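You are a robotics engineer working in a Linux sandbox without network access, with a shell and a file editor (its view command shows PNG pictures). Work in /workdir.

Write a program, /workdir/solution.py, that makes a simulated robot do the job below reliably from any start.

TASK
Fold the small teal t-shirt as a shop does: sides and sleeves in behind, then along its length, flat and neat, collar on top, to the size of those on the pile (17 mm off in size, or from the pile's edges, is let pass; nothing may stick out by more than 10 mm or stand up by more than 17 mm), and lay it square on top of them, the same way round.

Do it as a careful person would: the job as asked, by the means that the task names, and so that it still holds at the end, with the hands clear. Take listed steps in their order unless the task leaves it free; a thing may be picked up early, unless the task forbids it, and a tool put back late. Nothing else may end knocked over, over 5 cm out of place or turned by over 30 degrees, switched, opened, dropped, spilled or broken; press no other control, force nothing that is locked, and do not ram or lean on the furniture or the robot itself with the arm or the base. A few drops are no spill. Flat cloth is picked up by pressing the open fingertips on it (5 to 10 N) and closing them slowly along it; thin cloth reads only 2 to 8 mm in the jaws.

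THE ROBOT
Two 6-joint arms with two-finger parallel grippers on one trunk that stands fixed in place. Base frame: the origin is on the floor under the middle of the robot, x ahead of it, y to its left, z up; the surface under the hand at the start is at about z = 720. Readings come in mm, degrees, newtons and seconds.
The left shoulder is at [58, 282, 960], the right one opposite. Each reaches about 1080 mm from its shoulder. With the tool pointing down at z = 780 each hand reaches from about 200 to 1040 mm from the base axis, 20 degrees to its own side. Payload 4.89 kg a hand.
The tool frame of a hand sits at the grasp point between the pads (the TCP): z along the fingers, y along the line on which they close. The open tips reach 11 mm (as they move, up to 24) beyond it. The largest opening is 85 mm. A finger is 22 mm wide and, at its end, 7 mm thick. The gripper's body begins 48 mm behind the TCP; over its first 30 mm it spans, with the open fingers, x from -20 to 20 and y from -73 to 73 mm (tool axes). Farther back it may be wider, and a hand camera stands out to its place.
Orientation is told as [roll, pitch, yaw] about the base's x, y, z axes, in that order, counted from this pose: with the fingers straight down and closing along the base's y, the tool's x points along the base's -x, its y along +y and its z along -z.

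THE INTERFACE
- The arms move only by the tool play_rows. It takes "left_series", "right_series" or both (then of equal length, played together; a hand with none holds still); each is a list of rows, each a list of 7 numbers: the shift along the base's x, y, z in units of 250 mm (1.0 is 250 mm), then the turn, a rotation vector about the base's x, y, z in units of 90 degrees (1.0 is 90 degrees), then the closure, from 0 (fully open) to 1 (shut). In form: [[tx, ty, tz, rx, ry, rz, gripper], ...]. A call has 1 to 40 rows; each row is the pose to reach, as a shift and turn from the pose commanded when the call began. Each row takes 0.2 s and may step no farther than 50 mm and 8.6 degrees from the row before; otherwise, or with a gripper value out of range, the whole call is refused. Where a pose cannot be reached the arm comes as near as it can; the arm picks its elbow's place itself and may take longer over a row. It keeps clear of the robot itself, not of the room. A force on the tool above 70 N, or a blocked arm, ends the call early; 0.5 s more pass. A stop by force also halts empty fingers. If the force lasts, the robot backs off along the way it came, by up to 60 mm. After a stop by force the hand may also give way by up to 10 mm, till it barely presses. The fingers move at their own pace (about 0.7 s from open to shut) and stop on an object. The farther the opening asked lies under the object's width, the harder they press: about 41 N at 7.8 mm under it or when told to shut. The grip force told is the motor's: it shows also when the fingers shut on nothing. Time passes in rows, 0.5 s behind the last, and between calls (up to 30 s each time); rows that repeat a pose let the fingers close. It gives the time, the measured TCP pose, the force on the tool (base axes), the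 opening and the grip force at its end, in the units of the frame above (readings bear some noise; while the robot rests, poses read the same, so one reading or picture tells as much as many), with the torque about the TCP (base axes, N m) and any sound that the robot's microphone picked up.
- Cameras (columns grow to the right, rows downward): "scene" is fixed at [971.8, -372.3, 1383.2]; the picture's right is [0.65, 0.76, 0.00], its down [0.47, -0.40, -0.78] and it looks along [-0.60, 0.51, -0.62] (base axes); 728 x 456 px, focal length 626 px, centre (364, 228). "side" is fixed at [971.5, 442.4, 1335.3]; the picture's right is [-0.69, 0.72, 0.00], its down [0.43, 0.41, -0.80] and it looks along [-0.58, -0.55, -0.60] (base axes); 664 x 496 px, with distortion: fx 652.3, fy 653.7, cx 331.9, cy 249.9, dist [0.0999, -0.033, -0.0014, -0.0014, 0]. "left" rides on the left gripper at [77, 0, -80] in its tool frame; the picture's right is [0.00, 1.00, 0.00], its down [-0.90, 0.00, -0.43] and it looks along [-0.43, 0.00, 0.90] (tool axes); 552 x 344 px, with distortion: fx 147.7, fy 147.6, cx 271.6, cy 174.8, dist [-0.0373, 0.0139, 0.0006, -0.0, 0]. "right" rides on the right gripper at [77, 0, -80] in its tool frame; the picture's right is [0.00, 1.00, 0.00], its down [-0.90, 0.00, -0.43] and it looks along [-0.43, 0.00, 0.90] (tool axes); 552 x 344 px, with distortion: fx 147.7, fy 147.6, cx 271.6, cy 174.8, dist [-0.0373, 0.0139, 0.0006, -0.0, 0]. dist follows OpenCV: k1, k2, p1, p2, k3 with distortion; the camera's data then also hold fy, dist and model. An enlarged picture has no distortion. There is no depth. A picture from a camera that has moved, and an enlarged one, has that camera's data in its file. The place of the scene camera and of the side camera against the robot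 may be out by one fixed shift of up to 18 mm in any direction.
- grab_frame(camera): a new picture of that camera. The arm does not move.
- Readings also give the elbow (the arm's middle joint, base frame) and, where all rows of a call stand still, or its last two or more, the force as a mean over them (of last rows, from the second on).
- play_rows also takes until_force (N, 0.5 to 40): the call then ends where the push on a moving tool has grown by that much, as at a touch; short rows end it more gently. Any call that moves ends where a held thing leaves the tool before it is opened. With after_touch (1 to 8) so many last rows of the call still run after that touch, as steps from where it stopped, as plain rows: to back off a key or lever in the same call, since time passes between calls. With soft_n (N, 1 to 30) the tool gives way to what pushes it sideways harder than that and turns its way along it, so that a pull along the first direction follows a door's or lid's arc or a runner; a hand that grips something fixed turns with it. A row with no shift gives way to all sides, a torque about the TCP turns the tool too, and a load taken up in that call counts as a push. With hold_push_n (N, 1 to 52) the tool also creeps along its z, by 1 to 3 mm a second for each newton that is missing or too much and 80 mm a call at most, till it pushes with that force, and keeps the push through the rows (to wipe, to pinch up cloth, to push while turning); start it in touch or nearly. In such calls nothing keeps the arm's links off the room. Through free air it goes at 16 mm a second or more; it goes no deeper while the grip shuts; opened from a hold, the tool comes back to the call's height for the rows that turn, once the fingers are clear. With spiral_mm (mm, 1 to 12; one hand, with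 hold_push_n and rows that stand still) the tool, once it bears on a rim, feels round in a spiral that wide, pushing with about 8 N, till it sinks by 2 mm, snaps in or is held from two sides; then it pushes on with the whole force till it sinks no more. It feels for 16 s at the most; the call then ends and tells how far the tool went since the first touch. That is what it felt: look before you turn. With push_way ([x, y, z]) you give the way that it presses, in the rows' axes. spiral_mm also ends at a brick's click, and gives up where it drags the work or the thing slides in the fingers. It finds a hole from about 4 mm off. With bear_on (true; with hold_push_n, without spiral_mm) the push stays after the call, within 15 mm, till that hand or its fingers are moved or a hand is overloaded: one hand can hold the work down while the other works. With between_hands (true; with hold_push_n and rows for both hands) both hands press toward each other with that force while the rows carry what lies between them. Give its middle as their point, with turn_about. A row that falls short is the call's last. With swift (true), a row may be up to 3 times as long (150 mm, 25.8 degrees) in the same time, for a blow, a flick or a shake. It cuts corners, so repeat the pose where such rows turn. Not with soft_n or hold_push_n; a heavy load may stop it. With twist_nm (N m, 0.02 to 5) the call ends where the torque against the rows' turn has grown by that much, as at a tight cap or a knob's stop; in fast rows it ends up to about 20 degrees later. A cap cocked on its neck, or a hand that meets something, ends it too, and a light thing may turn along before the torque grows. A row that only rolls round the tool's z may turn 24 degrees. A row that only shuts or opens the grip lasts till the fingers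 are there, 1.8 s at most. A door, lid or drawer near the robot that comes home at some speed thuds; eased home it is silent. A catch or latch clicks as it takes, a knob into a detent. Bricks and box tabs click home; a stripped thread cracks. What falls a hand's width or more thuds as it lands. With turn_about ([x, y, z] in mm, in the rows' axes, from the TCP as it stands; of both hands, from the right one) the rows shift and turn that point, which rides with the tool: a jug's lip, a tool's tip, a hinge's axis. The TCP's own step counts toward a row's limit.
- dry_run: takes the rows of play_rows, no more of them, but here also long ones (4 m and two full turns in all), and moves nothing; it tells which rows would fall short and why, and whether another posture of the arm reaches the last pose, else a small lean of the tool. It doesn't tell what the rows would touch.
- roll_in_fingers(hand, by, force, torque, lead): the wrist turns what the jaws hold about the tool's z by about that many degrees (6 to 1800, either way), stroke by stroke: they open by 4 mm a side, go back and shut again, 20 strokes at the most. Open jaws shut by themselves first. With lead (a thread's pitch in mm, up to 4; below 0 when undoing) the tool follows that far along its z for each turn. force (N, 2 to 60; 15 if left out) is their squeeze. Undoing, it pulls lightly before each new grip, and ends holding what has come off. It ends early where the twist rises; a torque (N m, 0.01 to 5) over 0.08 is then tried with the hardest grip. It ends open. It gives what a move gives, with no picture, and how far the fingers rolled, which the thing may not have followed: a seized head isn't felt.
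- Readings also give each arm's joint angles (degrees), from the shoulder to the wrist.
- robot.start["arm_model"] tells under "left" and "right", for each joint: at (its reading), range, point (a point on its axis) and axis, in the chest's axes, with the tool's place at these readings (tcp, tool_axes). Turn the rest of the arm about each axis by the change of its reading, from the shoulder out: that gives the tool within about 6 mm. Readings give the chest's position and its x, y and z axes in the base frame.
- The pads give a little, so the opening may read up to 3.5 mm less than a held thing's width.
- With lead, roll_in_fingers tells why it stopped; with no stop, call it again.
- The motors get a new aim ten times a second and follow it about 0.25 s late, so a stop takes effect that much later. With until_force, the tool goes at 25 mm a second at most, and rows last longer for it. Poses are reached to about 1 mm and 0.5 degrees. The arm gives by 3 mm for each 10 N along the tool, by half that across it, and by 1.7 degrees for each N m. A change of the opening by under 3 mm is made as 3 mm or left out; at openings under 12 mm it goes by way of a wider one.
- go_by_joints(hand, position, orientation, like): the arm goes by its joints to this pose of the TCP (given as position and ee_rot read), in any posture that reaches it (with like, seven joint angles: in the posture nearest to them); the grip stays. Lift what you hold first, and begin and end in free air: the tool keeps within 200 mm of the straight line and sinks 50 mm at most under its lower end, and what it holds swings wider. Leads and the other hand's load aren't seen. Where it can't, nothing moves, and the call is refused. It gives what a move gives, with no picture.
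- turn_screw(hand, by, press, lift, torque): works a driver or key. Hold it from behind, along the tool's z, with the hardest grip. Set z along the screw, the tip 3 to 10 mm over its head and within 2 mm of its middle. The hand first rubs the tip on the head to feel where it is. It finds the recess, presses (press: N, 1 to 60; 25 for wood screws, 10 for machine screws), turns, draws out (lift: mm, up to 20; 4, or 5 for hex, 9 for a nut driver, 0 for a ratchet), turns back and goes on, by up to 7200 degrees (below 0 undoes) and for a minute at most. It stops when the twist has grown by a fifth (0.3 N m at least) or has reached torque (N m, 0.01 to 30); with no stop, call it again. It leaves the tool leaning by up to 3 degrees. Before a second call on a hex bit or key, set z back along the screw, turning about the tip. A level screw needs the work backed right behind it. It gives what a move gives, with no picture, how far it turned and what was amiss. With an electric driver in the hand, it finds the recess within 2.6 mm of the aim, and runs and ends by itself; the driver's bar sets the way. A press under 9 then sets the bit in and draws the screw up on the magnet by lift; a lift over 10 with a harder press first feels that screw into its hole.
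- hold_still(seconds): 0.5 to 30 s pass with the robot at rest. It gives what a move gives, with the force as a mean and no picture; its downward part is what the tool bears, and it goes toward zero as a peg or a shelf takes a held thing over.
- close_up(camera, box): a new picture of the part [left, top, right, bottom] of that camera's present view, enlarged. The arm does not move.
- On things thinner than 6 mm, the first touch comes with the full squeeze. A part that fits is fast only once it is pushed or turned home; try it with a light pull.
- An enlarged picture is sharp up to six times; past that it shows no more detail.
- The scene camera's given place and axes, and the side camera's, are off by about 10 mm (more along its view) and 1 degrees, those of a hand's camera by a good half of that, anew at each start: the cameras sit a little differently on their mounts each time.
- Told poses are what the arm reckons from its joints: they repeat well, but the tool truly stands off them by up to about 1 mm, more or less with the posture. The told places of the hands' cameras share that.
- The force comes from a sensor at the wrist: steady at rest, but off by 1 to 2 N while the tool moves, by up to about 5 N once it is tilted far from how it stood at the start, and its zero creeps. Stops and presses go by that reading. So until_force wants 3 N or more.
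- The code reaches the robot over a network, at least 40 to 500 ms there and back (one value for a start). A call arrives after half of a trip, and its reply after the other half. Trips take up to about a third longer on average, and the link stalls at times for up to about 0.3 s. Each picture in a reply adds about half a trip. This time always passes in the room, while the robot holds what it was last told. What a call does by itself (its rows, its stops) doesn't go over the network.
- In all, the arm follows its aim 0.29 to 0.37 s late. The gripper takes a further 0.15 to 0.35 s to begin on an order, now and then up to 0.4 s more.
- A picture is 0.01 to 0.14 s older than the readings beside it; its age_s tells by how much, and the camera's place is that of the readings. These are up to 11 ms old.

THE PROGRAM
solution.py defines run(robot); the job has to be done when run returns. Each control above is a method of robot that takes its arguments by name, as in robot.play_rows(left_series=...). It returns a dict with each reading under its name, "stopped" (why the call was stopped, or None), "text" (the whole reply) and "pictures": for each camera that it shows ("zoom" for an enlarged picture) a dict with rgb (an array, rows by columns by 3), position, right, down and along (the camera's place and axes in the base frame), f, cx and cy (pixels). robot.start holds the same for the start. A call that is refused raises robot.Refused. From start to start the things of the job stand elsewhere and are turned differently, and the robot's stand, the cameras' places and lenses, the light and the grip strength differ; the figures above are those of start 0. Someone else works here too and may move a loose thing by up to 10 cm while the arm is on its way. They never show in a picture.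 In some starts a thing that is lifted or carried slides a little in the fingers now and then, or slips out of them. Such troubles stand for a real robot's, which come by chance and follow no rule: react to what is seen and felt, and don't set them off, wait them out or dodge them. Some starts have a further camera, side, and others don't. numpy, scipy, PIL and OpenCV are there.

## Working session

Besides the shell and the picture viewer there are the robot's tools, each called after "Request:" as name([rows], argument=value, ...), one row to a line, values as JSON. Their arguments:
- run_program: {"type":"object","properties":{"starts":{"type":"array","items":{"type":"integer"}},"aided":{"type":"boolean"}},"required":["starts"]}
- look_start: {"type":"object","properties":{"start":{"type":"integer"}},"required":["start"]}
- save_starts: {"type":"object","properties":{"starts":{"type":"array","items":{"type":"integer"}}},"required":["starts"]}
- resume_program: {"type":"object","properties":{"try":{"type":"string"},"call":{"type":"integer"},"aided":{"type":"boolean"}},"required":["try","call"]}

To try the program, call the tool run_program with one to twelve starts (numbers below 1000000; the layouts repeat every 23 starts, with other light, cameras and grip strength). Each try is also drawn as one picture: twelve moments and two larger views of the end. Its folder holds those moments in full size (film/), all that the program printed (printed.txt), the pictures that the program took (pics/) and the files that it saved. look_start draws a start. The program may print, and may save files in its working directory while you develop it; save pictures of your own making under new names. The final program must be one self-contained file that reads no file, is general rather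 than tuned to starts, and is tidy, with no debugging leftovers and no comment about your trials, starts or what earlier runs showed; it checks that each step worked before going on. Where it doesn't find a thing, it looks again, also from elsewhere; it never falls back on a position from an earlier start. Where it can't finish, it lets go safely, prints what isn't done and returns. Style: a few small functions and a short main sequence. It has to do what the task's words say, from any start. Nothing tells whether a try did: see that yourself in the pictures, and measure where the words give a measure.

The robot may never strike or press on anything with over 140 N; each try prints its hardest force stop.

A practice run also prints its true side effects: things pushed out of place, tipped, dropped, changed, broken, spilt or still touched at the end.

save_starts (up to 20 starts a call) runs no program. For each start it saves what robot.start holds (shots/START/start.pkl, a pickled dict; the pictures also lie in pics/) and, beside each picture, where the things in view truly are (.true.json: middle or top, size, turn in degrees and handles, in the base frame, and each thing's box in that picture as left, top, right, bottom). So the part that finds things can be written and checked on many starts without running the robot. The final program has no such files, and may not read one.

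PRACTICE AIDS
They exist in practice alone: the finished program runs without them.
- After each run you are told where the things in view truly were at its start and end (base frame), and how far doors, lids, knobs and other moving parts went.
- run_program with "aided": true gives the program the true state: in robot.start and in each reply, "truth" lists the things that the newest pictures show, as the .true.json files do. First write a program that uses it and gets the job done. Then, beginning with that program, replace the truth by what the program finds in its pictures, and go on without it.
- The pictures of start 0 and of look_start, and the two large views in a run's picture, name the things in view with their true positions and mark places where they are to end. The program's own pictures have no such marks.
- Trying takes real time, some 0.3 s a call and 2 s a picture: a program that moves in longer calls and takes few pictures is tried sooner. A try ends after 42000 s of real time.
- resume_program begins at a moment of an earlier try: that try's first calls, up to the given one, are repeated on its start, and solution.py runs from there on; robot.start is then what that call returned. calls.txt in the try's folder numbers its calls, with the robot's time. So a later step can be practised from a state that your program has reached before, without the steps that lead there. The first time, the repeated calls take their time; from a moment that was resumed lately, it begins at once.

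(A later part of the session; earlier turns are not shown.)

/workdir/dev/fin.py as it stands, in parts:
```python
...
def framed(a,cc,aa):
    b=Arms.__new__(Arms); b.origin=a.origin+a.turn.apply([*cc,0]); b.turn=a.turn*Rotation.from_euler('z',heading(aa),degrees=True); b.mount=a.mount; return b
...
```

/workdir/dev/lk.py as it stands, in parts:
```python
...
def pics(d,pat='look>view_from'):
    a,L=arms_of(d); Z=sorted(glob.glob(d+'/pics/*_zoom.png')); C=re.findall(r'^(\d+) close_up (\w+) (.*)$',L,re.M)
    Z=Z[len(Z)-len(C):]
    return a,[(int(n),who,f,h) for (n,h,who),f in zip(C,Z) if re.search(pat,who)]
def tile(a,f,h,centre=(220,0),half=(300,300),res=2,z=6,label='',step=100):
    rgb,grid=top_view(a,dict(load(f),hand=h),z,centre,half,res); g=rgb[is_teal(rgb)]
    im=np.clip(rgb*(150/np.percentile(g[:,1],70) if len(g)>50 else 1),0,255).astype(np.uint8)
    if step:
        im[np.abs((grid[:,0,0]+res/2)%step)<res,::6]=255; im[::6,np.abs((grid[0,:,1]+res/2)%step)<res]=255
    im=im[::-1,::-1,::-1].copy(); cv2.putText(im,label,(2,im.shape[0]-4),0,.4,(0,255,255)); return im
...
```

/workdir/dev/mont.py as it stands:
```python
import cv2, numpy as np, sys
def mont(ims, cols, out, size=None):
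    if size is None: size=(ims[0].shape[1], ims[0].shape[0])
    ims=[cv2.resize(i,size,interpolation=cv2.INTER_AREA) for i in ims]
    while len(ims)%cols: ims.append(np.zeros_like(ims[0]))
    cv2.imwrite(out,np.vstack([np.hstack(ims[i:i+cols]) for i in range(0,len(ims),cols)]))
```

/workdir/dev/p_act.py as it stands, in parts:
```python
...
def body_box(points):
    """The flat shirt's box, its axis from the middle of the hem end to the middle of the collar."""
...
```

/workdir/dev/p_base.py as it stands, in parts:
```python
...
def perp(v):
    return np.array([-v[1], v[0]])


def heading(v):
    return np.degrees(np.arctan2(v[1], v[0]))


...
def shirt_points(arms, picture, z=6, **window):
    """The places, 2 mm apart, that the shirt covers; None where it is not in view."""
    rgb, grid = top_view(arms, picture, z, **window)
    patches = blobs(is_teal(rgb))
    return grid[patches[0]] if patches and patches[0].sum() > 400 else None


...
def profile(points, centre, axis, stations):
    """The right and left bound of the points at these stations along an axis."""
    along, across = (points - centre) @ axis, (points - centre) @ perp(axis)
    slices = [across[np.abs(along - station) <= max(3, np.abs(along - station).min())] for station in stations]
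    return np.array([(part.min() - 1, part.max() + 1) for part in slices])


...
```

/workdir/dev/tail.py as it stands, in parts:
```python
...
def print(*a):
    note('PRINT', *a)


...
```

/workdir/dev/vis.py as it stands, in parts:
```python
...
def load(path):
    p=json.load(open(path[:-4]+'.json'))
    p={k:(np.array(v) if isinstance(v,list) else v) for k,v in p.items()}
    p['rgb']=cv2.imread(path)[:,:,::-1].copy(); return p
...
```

```bash
cd /workdir/dev; ls; ls ../; ls ../runs 2>/dev/null | tail -20; cat sl.py; cat ct.py
```

```text
arm.py
cal.py
cal2.py
chain.py
col.pkl
col.py
ct.py
e1.py
e2.py
e3.py
e4.py
exp.py
fin.py
hm.py
lay.py
lg.sh
lib0.py
lib1.py
lib2.py
lk.py
m1.py
m2.py
m3.py
m4.py
m5.py
m_left0.png
m_left1.png
m_right0.png
m_right1.png
m_scene0.png
m_scene1.png
mk.py
mk.sh
mock.py
mock2.py
mockall.sh
mont.py
ov.py
p_act.py
p_act_014.py
p_act_016.py
p_act_017.py
p_act_018.py
p_base.py
p_base_016.py
p_base_017.py
p_base_018.py
ph.py
pr.py
r2.py
r3.py
r4.py
r5.py
sh.py
sl.py
st.py
stg.py
strips.py
sv.py
t1.py
t2.py
t3.py
t4.py
t5.py
t6.py
t7.py
tail.py
tail_018.py
th.py
tr.py
v.png
v2.png
variants.py
vis.py
x0.py
z.py
__pycache__
dev
pics
runs
shots
solution.py
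start0
018_start16
018_start17
018_start19
018_start20
018_start21
018_start22
018_start7
018_start8
019_start11
019_start12
019_start13
019_start14
019_start15
019_start16
019_start19
019_start20
019_start21
019_start7
019_start8
019_start9
import sys
from fin import *
exec(open('p_act.py').read())
run=sys.argv[1]; S=sys.argv[2:] or sorted([d.split('start')[1] for d in glob.glob(f'../runs/{run}_start*')],key=int); ims=[]; rows=[]
for s in S:
    d=f'../runs/{run}_start{s}'; a,P=pics(d); L=open(d+'/log.txt').read()
    fs=[p for p in P if 'fold_side' in p[1]]
    if len(fs)<4: continue
    pts=lambda p,z:shirt_points(a,dict(load(p[2]),hand=p[3]),z)
    flat=pts([p for p in P if p[1].startswith('spread>look')][-1],6); body=body_box(flat)
    for k,h in enumerate(HANDS):
        out=-perp(body.axis)*SIDE[h]; so=lambda p:(body.length/2-(p-body.centre)@body.axis,(p-body.centre)@out)
        tip=lambda c:extreme(c[(c-body.centre)@body.axis>0.05*body.length],out)
        N=list(map(int,re.findall(r'^(\d+) grab_frame %s .*wide'%h,L,re.M))); n=N[0]; hp=lambda n:np.array(list(map(float,re.search(r'^%d \[.*?[lr]\[(\S+) (\S+) '%n,L,re.M).groups())))
        F=[x for x in sorted(glob.glob(d+f'/pics/*_{h}.png')) if not x.endswith(f'000_{h}.png')][-len(N):]
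        near=[shirt_points(a,dict(load(f),hand=h),centre=body.centre+body.axis*(body.length/2-160)+out*90,half=(170,70),res=1.0) for f in F]
        done=pts(fs[2*k+1],10); sb=lambda c,st:side_bound(c,body,h,st)
        rows.append((h,'s%-3s%s flat %3d %3d | moved %3d %3d | pinch %3d %3d | t %3d '%(s,h[0],*so(tip(flat)),*so(tip(pts(fs[2*k],6))),*so(hp(n-3)),so(hp(n-1))[0])+' '.join('%3d (%3d)'%(so(hp(m-1))[1],sb(c,85)) for m,c in zip(N,near))+' %3d | end %3d %3d %3d %3d %3d'%(so(hp(N[-1]+1))[1],*[sb(done,x) for x in(85,150,220,300,400)])+(' | left now %3d %3d %3d %3d %3d'%tuple(side_bound(done,body,'left',x) for x in(85,150,220,300,400)) if k else '')))
for h in HANDS: print('\n'.join(r[1] for r in rows if r[0]==h))
import sys
from fin import *
for run in sys.argv[1:]:
  for s in sorted([d.split('start')[1] for d in glob.glob(f'../runs/{run}_start*')],key=int):
    L=open(f'../runs/{run}_start{s}/log.txt').read(); m=packet_of(L)
    if not m: continue
    c,ax,ln,w,pc,pax,pl,pw,h=m
    def T(before):
        i=L.index(before) if before else len(L); l=re.findall(r'^      T (\[\[.*?\]\]) neck (\[.*?\]) open \S+ top (\S+)',L[:i],re.M)[-1]; return np.array(eval(l[0])+[eval(l[1])],float),float(l[2])
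    def F(P,c,ax,sg=1,z=0): return ' '.join('(%4d%4d%3d)'%(sg*(p[:2]-c)@ax,(p[:2]-c)@perp(ax),p[2]-z) for p in P[:4])
    a=T('fold_length>pinch>approach'); b=T('= packet'); e=T('')
    print(f'{run} s{s:3}','strip',F(a[0],c,ax,-1),int(a[1]-720),'\n         packet',F(b[0],c,ax,-1),int(b[1]-720),'\n          final',F(e[0],pc,pax,1,62),int(e[1]-782))
```

```bash
cd /workdir/dev; cp p_act.py p_act_019.py; cp p_base.py p_base_019.py; cp tail.py tail_019.py; python3 sl.py 019; python3 fin.py 019
```

```text
s7  l flat 109 235 | moved 155 218 | pinch 154 213 | t 109 -12 (105) -43 ( 87) -51 | end  82  83  83  84  83
s8  l flat  88 207 | moved 136 198 | pinch 147 190 | t  95  14 ( 93)   1 ( 85)   0 | end  84  82  83  83  76
s9  l flat 105 246 | moved 164 227 | pinch 164 219 | t 111 -22 ( 95) -37 ( 87) -46 | end  87  86  88  85  83
s11 l flat 118 237 | moved 168 227 | pinch 168 221 | t 111 -20 (101) -44 ( 87) -50 | end  84  78  74  78  77
s12 l flat 112 240 | moved 160 230 | pinch 162 217 | t 111 -24 (100) -48 ( 90) -61 | end  83  80  79  87  86
s13 l flat 103 238 | moved 148 220 | pinch 153 214 | t 103 -14 (105) -43 ( 90) -55 | end  82  83  83  81  83
s14 l flat 115 232 | moved 168 213 | pinch 171 209 | t 111  -1 (116) -41 ( 88) -44 | end  83  79  81  80  78
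s15 l flat 111 242 | moved 163 223 | pinch 165 218 | t 111 -18 ( 98) -40 ( 89) -54 | end  84  82  84  84  81
s16 l flat 110 236 | moved 160 224 | pinch 163 218 | t 111 -15 (104) -42 ( 92) -58 | end  88  80  78  87  84
s19 l flat 102 232 | moved 152 215 | pinch 152 211 | t 103  -8 (105) -39 ( 88) -47 | end  87  86  87  85  78
s20 l flat  98 225 | moved 148 213 | pinch 152 211 | t 101  -4 ( 92) -15 ( 87) -20 | end  86  86  85  83  76
s21 l flat 107 218 | moved 124 213 | pinch 125 210 | t 107  -8 (103) -38 ( 91) -55 | end  80  79  81  81  53
s7  r flat  73 190 | moved  99 184 | pinch 112 177 | t  97  37 ( 96)  19 ( 91)   5 | end  87  90  94  91  82 | left now  82  83  83  86  83
s8  r flat  84 206 | moved 130 197 | pinch 133 189 | t  96  27 (105)  -2 ( 91) -11 | end  83  87  90  88  85 | left now  90  86  85  85  78
s9  r flat  74 199 | moved 103 194 | pinch 113 181 | t  98  29 ( 97)   8 ( 85)   2 | end  82  89  96  96  83 | left now  95  92  92  87  83
s11 r flat  75 200 | moved 101 194 | pinch 112 189 | t  98  27 (107)  -2 ( 90) -11 | end  89  93 101  99  86 | left now  82  78  74  78  77
s12 r flat  84 202 | moved 113 187 | pinch 116 182 | t  98  35 (100)  14 ( 91)   2 | end  91  95  99  95  85 | left now  83  80  79  87  87
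s13 r flat  79 197 | moved 104 195 | pinch 109 186 | t  97  25 (103)  -2 ( 88)  -9 | end  88  92  97  98  86 | left now  85  85  85  83  84
s14 r flat  80 189 | moved 115 182 | pinch 119 176 | t  97  41 (101)  17 ( 92)   4 | end  89  95  96  93  89 | left now  84  81  82  81  78
s15 r flat  78 190 | moved 101 184 | pinch 112 173 | t 100  39 ( 99)  21 ( 88)  16 | end  89  94  97  90  74 | left now  85  83  84  84  81
s16 r flat  87 203 | moved 125 188 | pinch 129 178 | t  98  37 (108)   4 ( 90)  -4 | end  92  92  93  92  83 | left now  88  82  80  87  84
s19 r flat  89 201 | moved 121 191 | pinch 127 180 | t  99  22 ( 96)   3 ( 87)  -4 | end  86  85  88  88  80 | left now  89  86  87  85  78
s20 r flat  97 236 | moved 147 214 | pinch 151 167 | t 100  34 (112)  -4 ( 85)  -6 | end  83  79  82  84  83 | left now 100  98  93  87  74
s21 r flat  72 181 | moved  94 176 | pinch 119 168 | t  96  37 ( 90)  29 ( 85)  28 | end  89  91  95  94  87 | left now  80  79  82  81  53
```

View /workdir/dev/v.png

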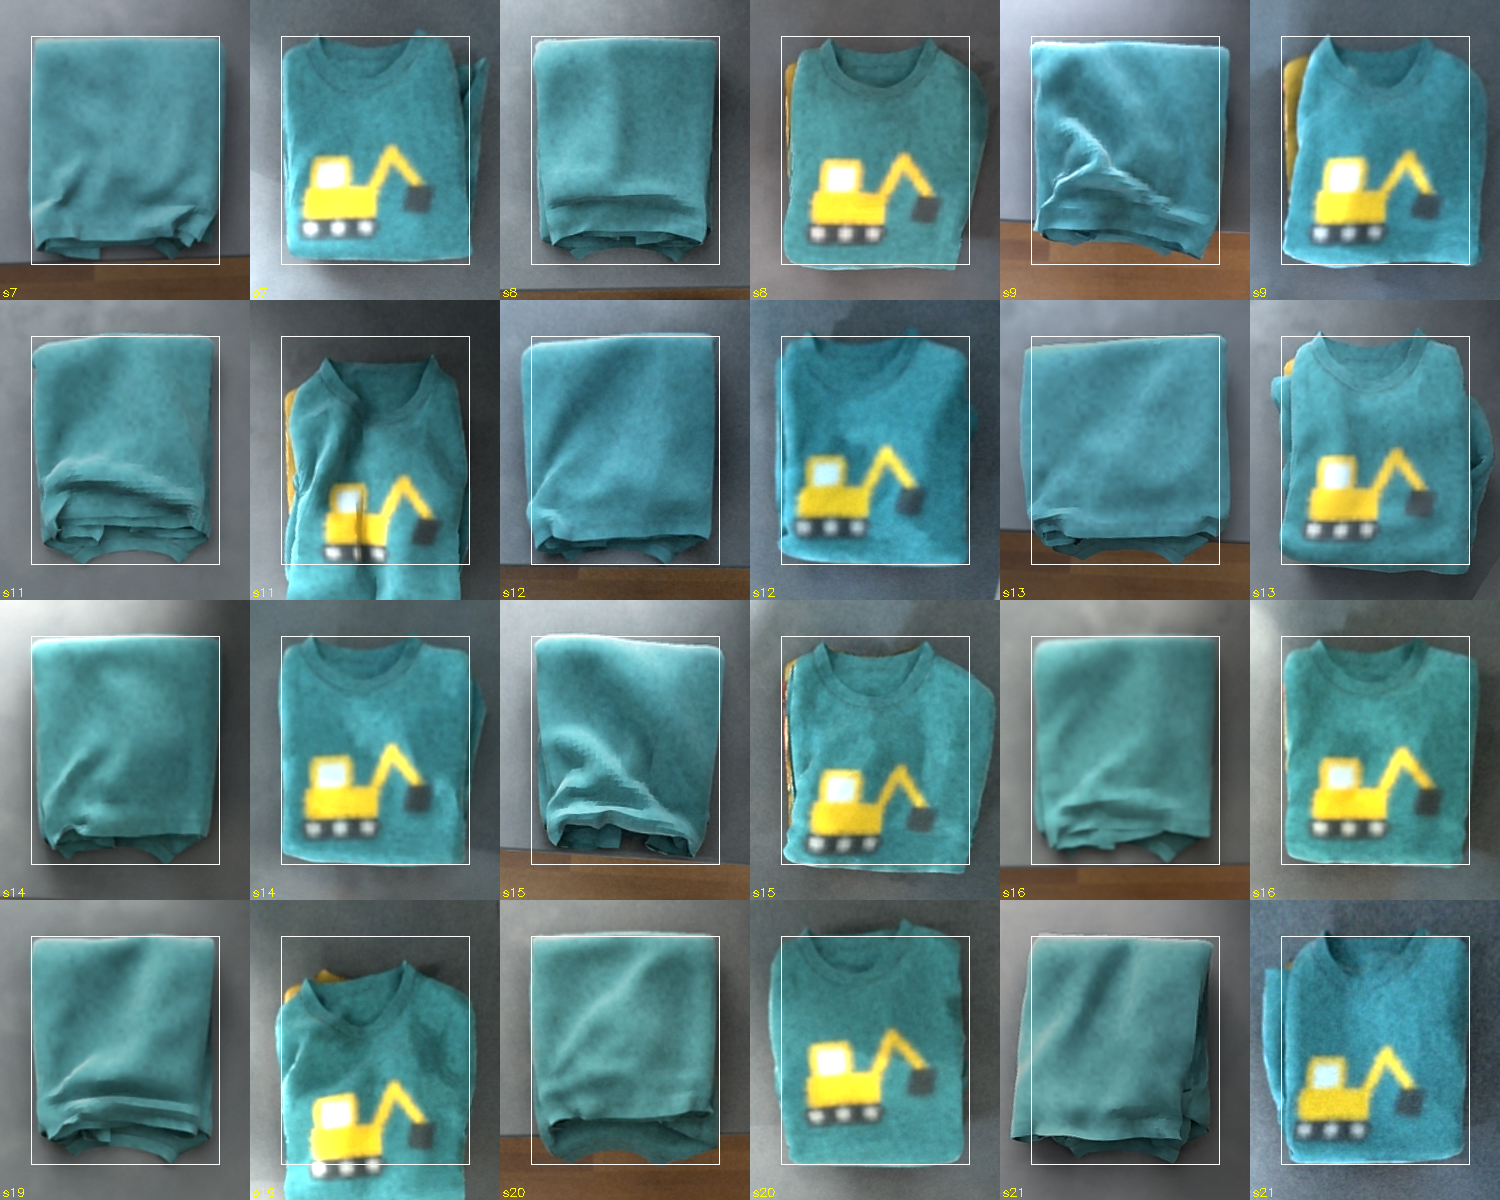

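```bash
cd /workdir/dev; cat lk.py | head -40; cat > fl.py <<'E'
import sys
from fin import *
exec(open('p_act.py').read())
ims=[]
for run in sys.argv[1:]:
  for s in sorted([d.split('start')[1] for d in glob.glob(f'../runs/{run}_start*')],key=int):
    d=f'../runs/{run}_start{s}'; a,P=pics(d)
    for p in [p for p in P if p[1].startswith('spread>look')][2:]:
        flat=shirt_points(a,dict(load(p[2]),hand=p[3]),6); b=body_box(flat)
        pr=profile(flat,b.centre,b.axis,np.array([-0.46,-0.4,-0.25,-0.1,0.22,0.33,0.42,0.48])*b.length)
        al,ac=(flat-b.centre)@b.axis,(flat-b.centre)@perp(b.axis)
        hem=[al[abs(ac-c)<4].min()+b.length/2 for c in(-125,-60,0,60,125)]
        print(run,'%3s'%s,'L%.0f a%5.1f A%.0f'%(b.length,heading(-b.axis),len(flat)*4/1000),'W',np.diff(pr)[:,0].round().astype(int),'mid',pr.mean(1).round().astype(int),'hem',np.round(hem).astype(int))
        ims.append(tile(framed(a,b.centre,-b.axis),p[2],p[3],(0,0),(250,260),2.0,6,f'{run} s{s}',0))
mont(ims,7,'v.png',(260,250))
E
python3 fl.py 018 019
```

```text
import sys,re,glob,json,os
from p_base import *
from vis import load
from mont import mont
import pickle
def arms_of(d):
    L=open(d+'/log.txt').read(); o,ang,m=json.loads(re.findall(r'FRAME (.*)',L)[-1])
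    a=Arms.__new__(Arms); a.origin=np.array(o); a.turn=Rotation.from_euler('z',ang,degrees=True); a.mount={h:np.array(v) for h,v in m.items()}
    return a,L
def pics(d,pat='look>view_from'):
    a,L=arms_of(d); Z=sorted(glob.glob(d+'/pics/*_zoom.png')); C=re.findall(r'^(\d+) close_up (\w+) (.*)$',L,re.M)
    Z=Z[len(Z)-len(C):]
    return a,[(int(n),who,f,h) for (n,h,who),f in zip(C,Z) if re.search(pat,who)]
def tile(a,f,h,centre=(220,0),half=(300,300),res=2,z=6,label='',step=100):
    rgb,grid=top_view(a,dict(load(f),hand=h),z,centre,half,res); g=rgb[is_teal(rgb)]
    im=np.clip(rgb*(150/np.percentile(g[:,1],70) if len(g)>50 else 1),0,255).astype(np.uint8)
    if step:
        im[np.abs((grid[:,0,0]+res/2)%step)<res,::6]=255; im[::6,np.abs((grid[0,:,1]+res/2)%step)<res]=255
    im=im[::-1,::-1,::-1].copy(); cv2.putText(im,label,(2,im.shape[0]-4),0,.4,(0,255,255)); return im
if __name__=='__main__':
    run=sys.argv[1]; idx=[int(i) for i in sys.argv[2].split(',')]; res=float(sys.argv[3]); cols=int(sys.argv[4]); S=sys.argv[5:] or sorted([d.split('start')[1] for d in glob.glob(f'../runs/{run}_start*')],key=int)
    ims=[]
    for s in S:
        a,P=pics(f'../runs/{run}_start{s}')
        for i in idx:
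            ims.append(tile(a,P[i][2],P[i][3],res=res,label=f's{s} #{P[i][0]}') if -len(P)<=i<len(P) else np.zeros((10,10,3),np.uint8))
    mont(ims,cols,'v.png',(int(600/res),)*2)
018   7 L446 a  0.3 A142 W [326 322 322 322 412 394 234 130] mid [  4   2  -2  -4 -20   8   6   2] hem [ 4  8  9 11  7]
018   8 L450 a -0.0 A138 W [312 312 312 314 396 376 218 120] mid [  3   3  -1  -2 -15  -3   4  -3] hem [2 6 8 8 6]
018  11 L449 a  1.2 A137 W [296 300 308 314 390 408 226 124] mid [ 2  0 -1 -2 -5  7  3 -2] hem [-1  6 11 17 14]
018  12 L441 a  4.1 A136 W [307 311 317 319 379 377 241 136] mid [  1  -1  -1  -2 -11   7  10  -2] hem [-2  2  6 13 11]
018  14 L449 a -1.5 A142 W [322 322 318 320 408 388 244 132] mid [ 2  1 -1 -1 -3  1  0  0] hem [11  9  9 10  4]
018  15 L440 a  3.6 A142 W [319 319 321 323 423 405 239 132] mid [  4   3   0  -4 -31  -6   8   3] hem [-3  6 13  8  7]
018  16 L439 a  1.0 A129 W [298 300 300 304 366 368 204  92] mid [ -2   1   0  -4 -15  -1   6   4] hem [ 1  4  8 11  4]
018  16 L440 a  2.2 A135 W [316 314 318 316 376 366 224 106] mid [  1   1   0  -1 -21  -2   4  -4] hem [ 4  5  7 10  6]
018  17 L439 a -0.9 A138 W [320 318 318 318 386 410 242 122] mid [ 4  1  0 -1 -2  4  5  3] hem [5 6 7 8 5]
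018  19 L443 a  2.6 A138 W [305 309 314 318 395 412 238 134] mid [ 2  1 -1 -2 -6  3  4  3] hem [ 5 12  9  7  6]
018  20 L438 a  3.9 A139 W [313 317 317 319 411 395 257 122] mid [  0   0   0  -2 -11   2   6   5] hem [0 5 3 5 3]
018  21 L443 a  1.9 A138 W [306 312 318 318 410 388 232 134] mid [  0   0  -1  -3 -24   2   7   1] hem [ 5 15  7  7  8]
018  22 L443 a  3.6 A137 W [297 303 311 315 419 387 224 124] mid [ -2   0   0  -3 -26   8  10  -2] hem [ 4 12 11  9  7]
019   7 L447 a -0.5 A138 W [318 300 308 312 402 390 248 128] mid [ -1   7  -1  -2 -28  -3   0   4] hem [ 5 10  7 11  6]
019   8 L443 a  1.4 A140 W [318 320 318 320 390 396 226 122] mid [ 5  3  0 -2 -7  7  5  1] hem [2 4 5 5 4]
019   9 L434 a  6.3 A140 W [300 306 314 317 423 408 268 141] mid [  0   0  -1  -4 -32  -4   6  12] hem [-1  6  7  9  5]
019  11 L440 a -0.2 A137 W [288 294 300 304 420 390 238 128] mid [  1   0  -1  -3 -26   7   7   6] hem [-2  1  7 11  7]
019  12 L445 a  3.4 A139 W [291 301 307 313 419 387 226 128] mid [  0   0  -1  -4 -28   9   7  -4] hem [ 1 13  8  6  8]
019  13 L438 a  4.7 A138 W [309 309 313 317 417 389 251 120] mid [  2   0   0  -1 -27   3   5   6] hem [4 7 4 5 5]
019  14 L442 a  3.4 A141 W [319 321 321 323 411 373 238 134] mid [  8   4   0  -3 -28   4  11  -1] hem [-2  0  2  5  7]
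019  15 L440 a  5.4 A140 W [301 309 314 318 416 390 231 135] mid [  0   0   0  -2 -33  -4   8   1] hem [-4  6  6  6  7]
019  16 L443 a  1.7 A140 W [316 318 320 322 418 390 226 126] mid [  4   2  -1  -2 -20   5   8   3] hem [4 6 5 7 9]
019  19 L441 a  1.0 A141 W [314 316 320 322 422 398 234 132] mid [  1   2  -1  -4 -20   3   4   3] hem [5 9 8 9 6]
019  20 L438 a  0.3 A143 W [318 320 322 320 440 412 276 138] mid [ 0  1  0 -4  4  1  9  4] hem [6 9 9 9 6]
019  21 L450 a -2.4 A131 W [294 298 308 314 384 367 210 106] mid [  6   1  -1  -3 -22  -1   4   8] hem [16 15 14 16  9]
```

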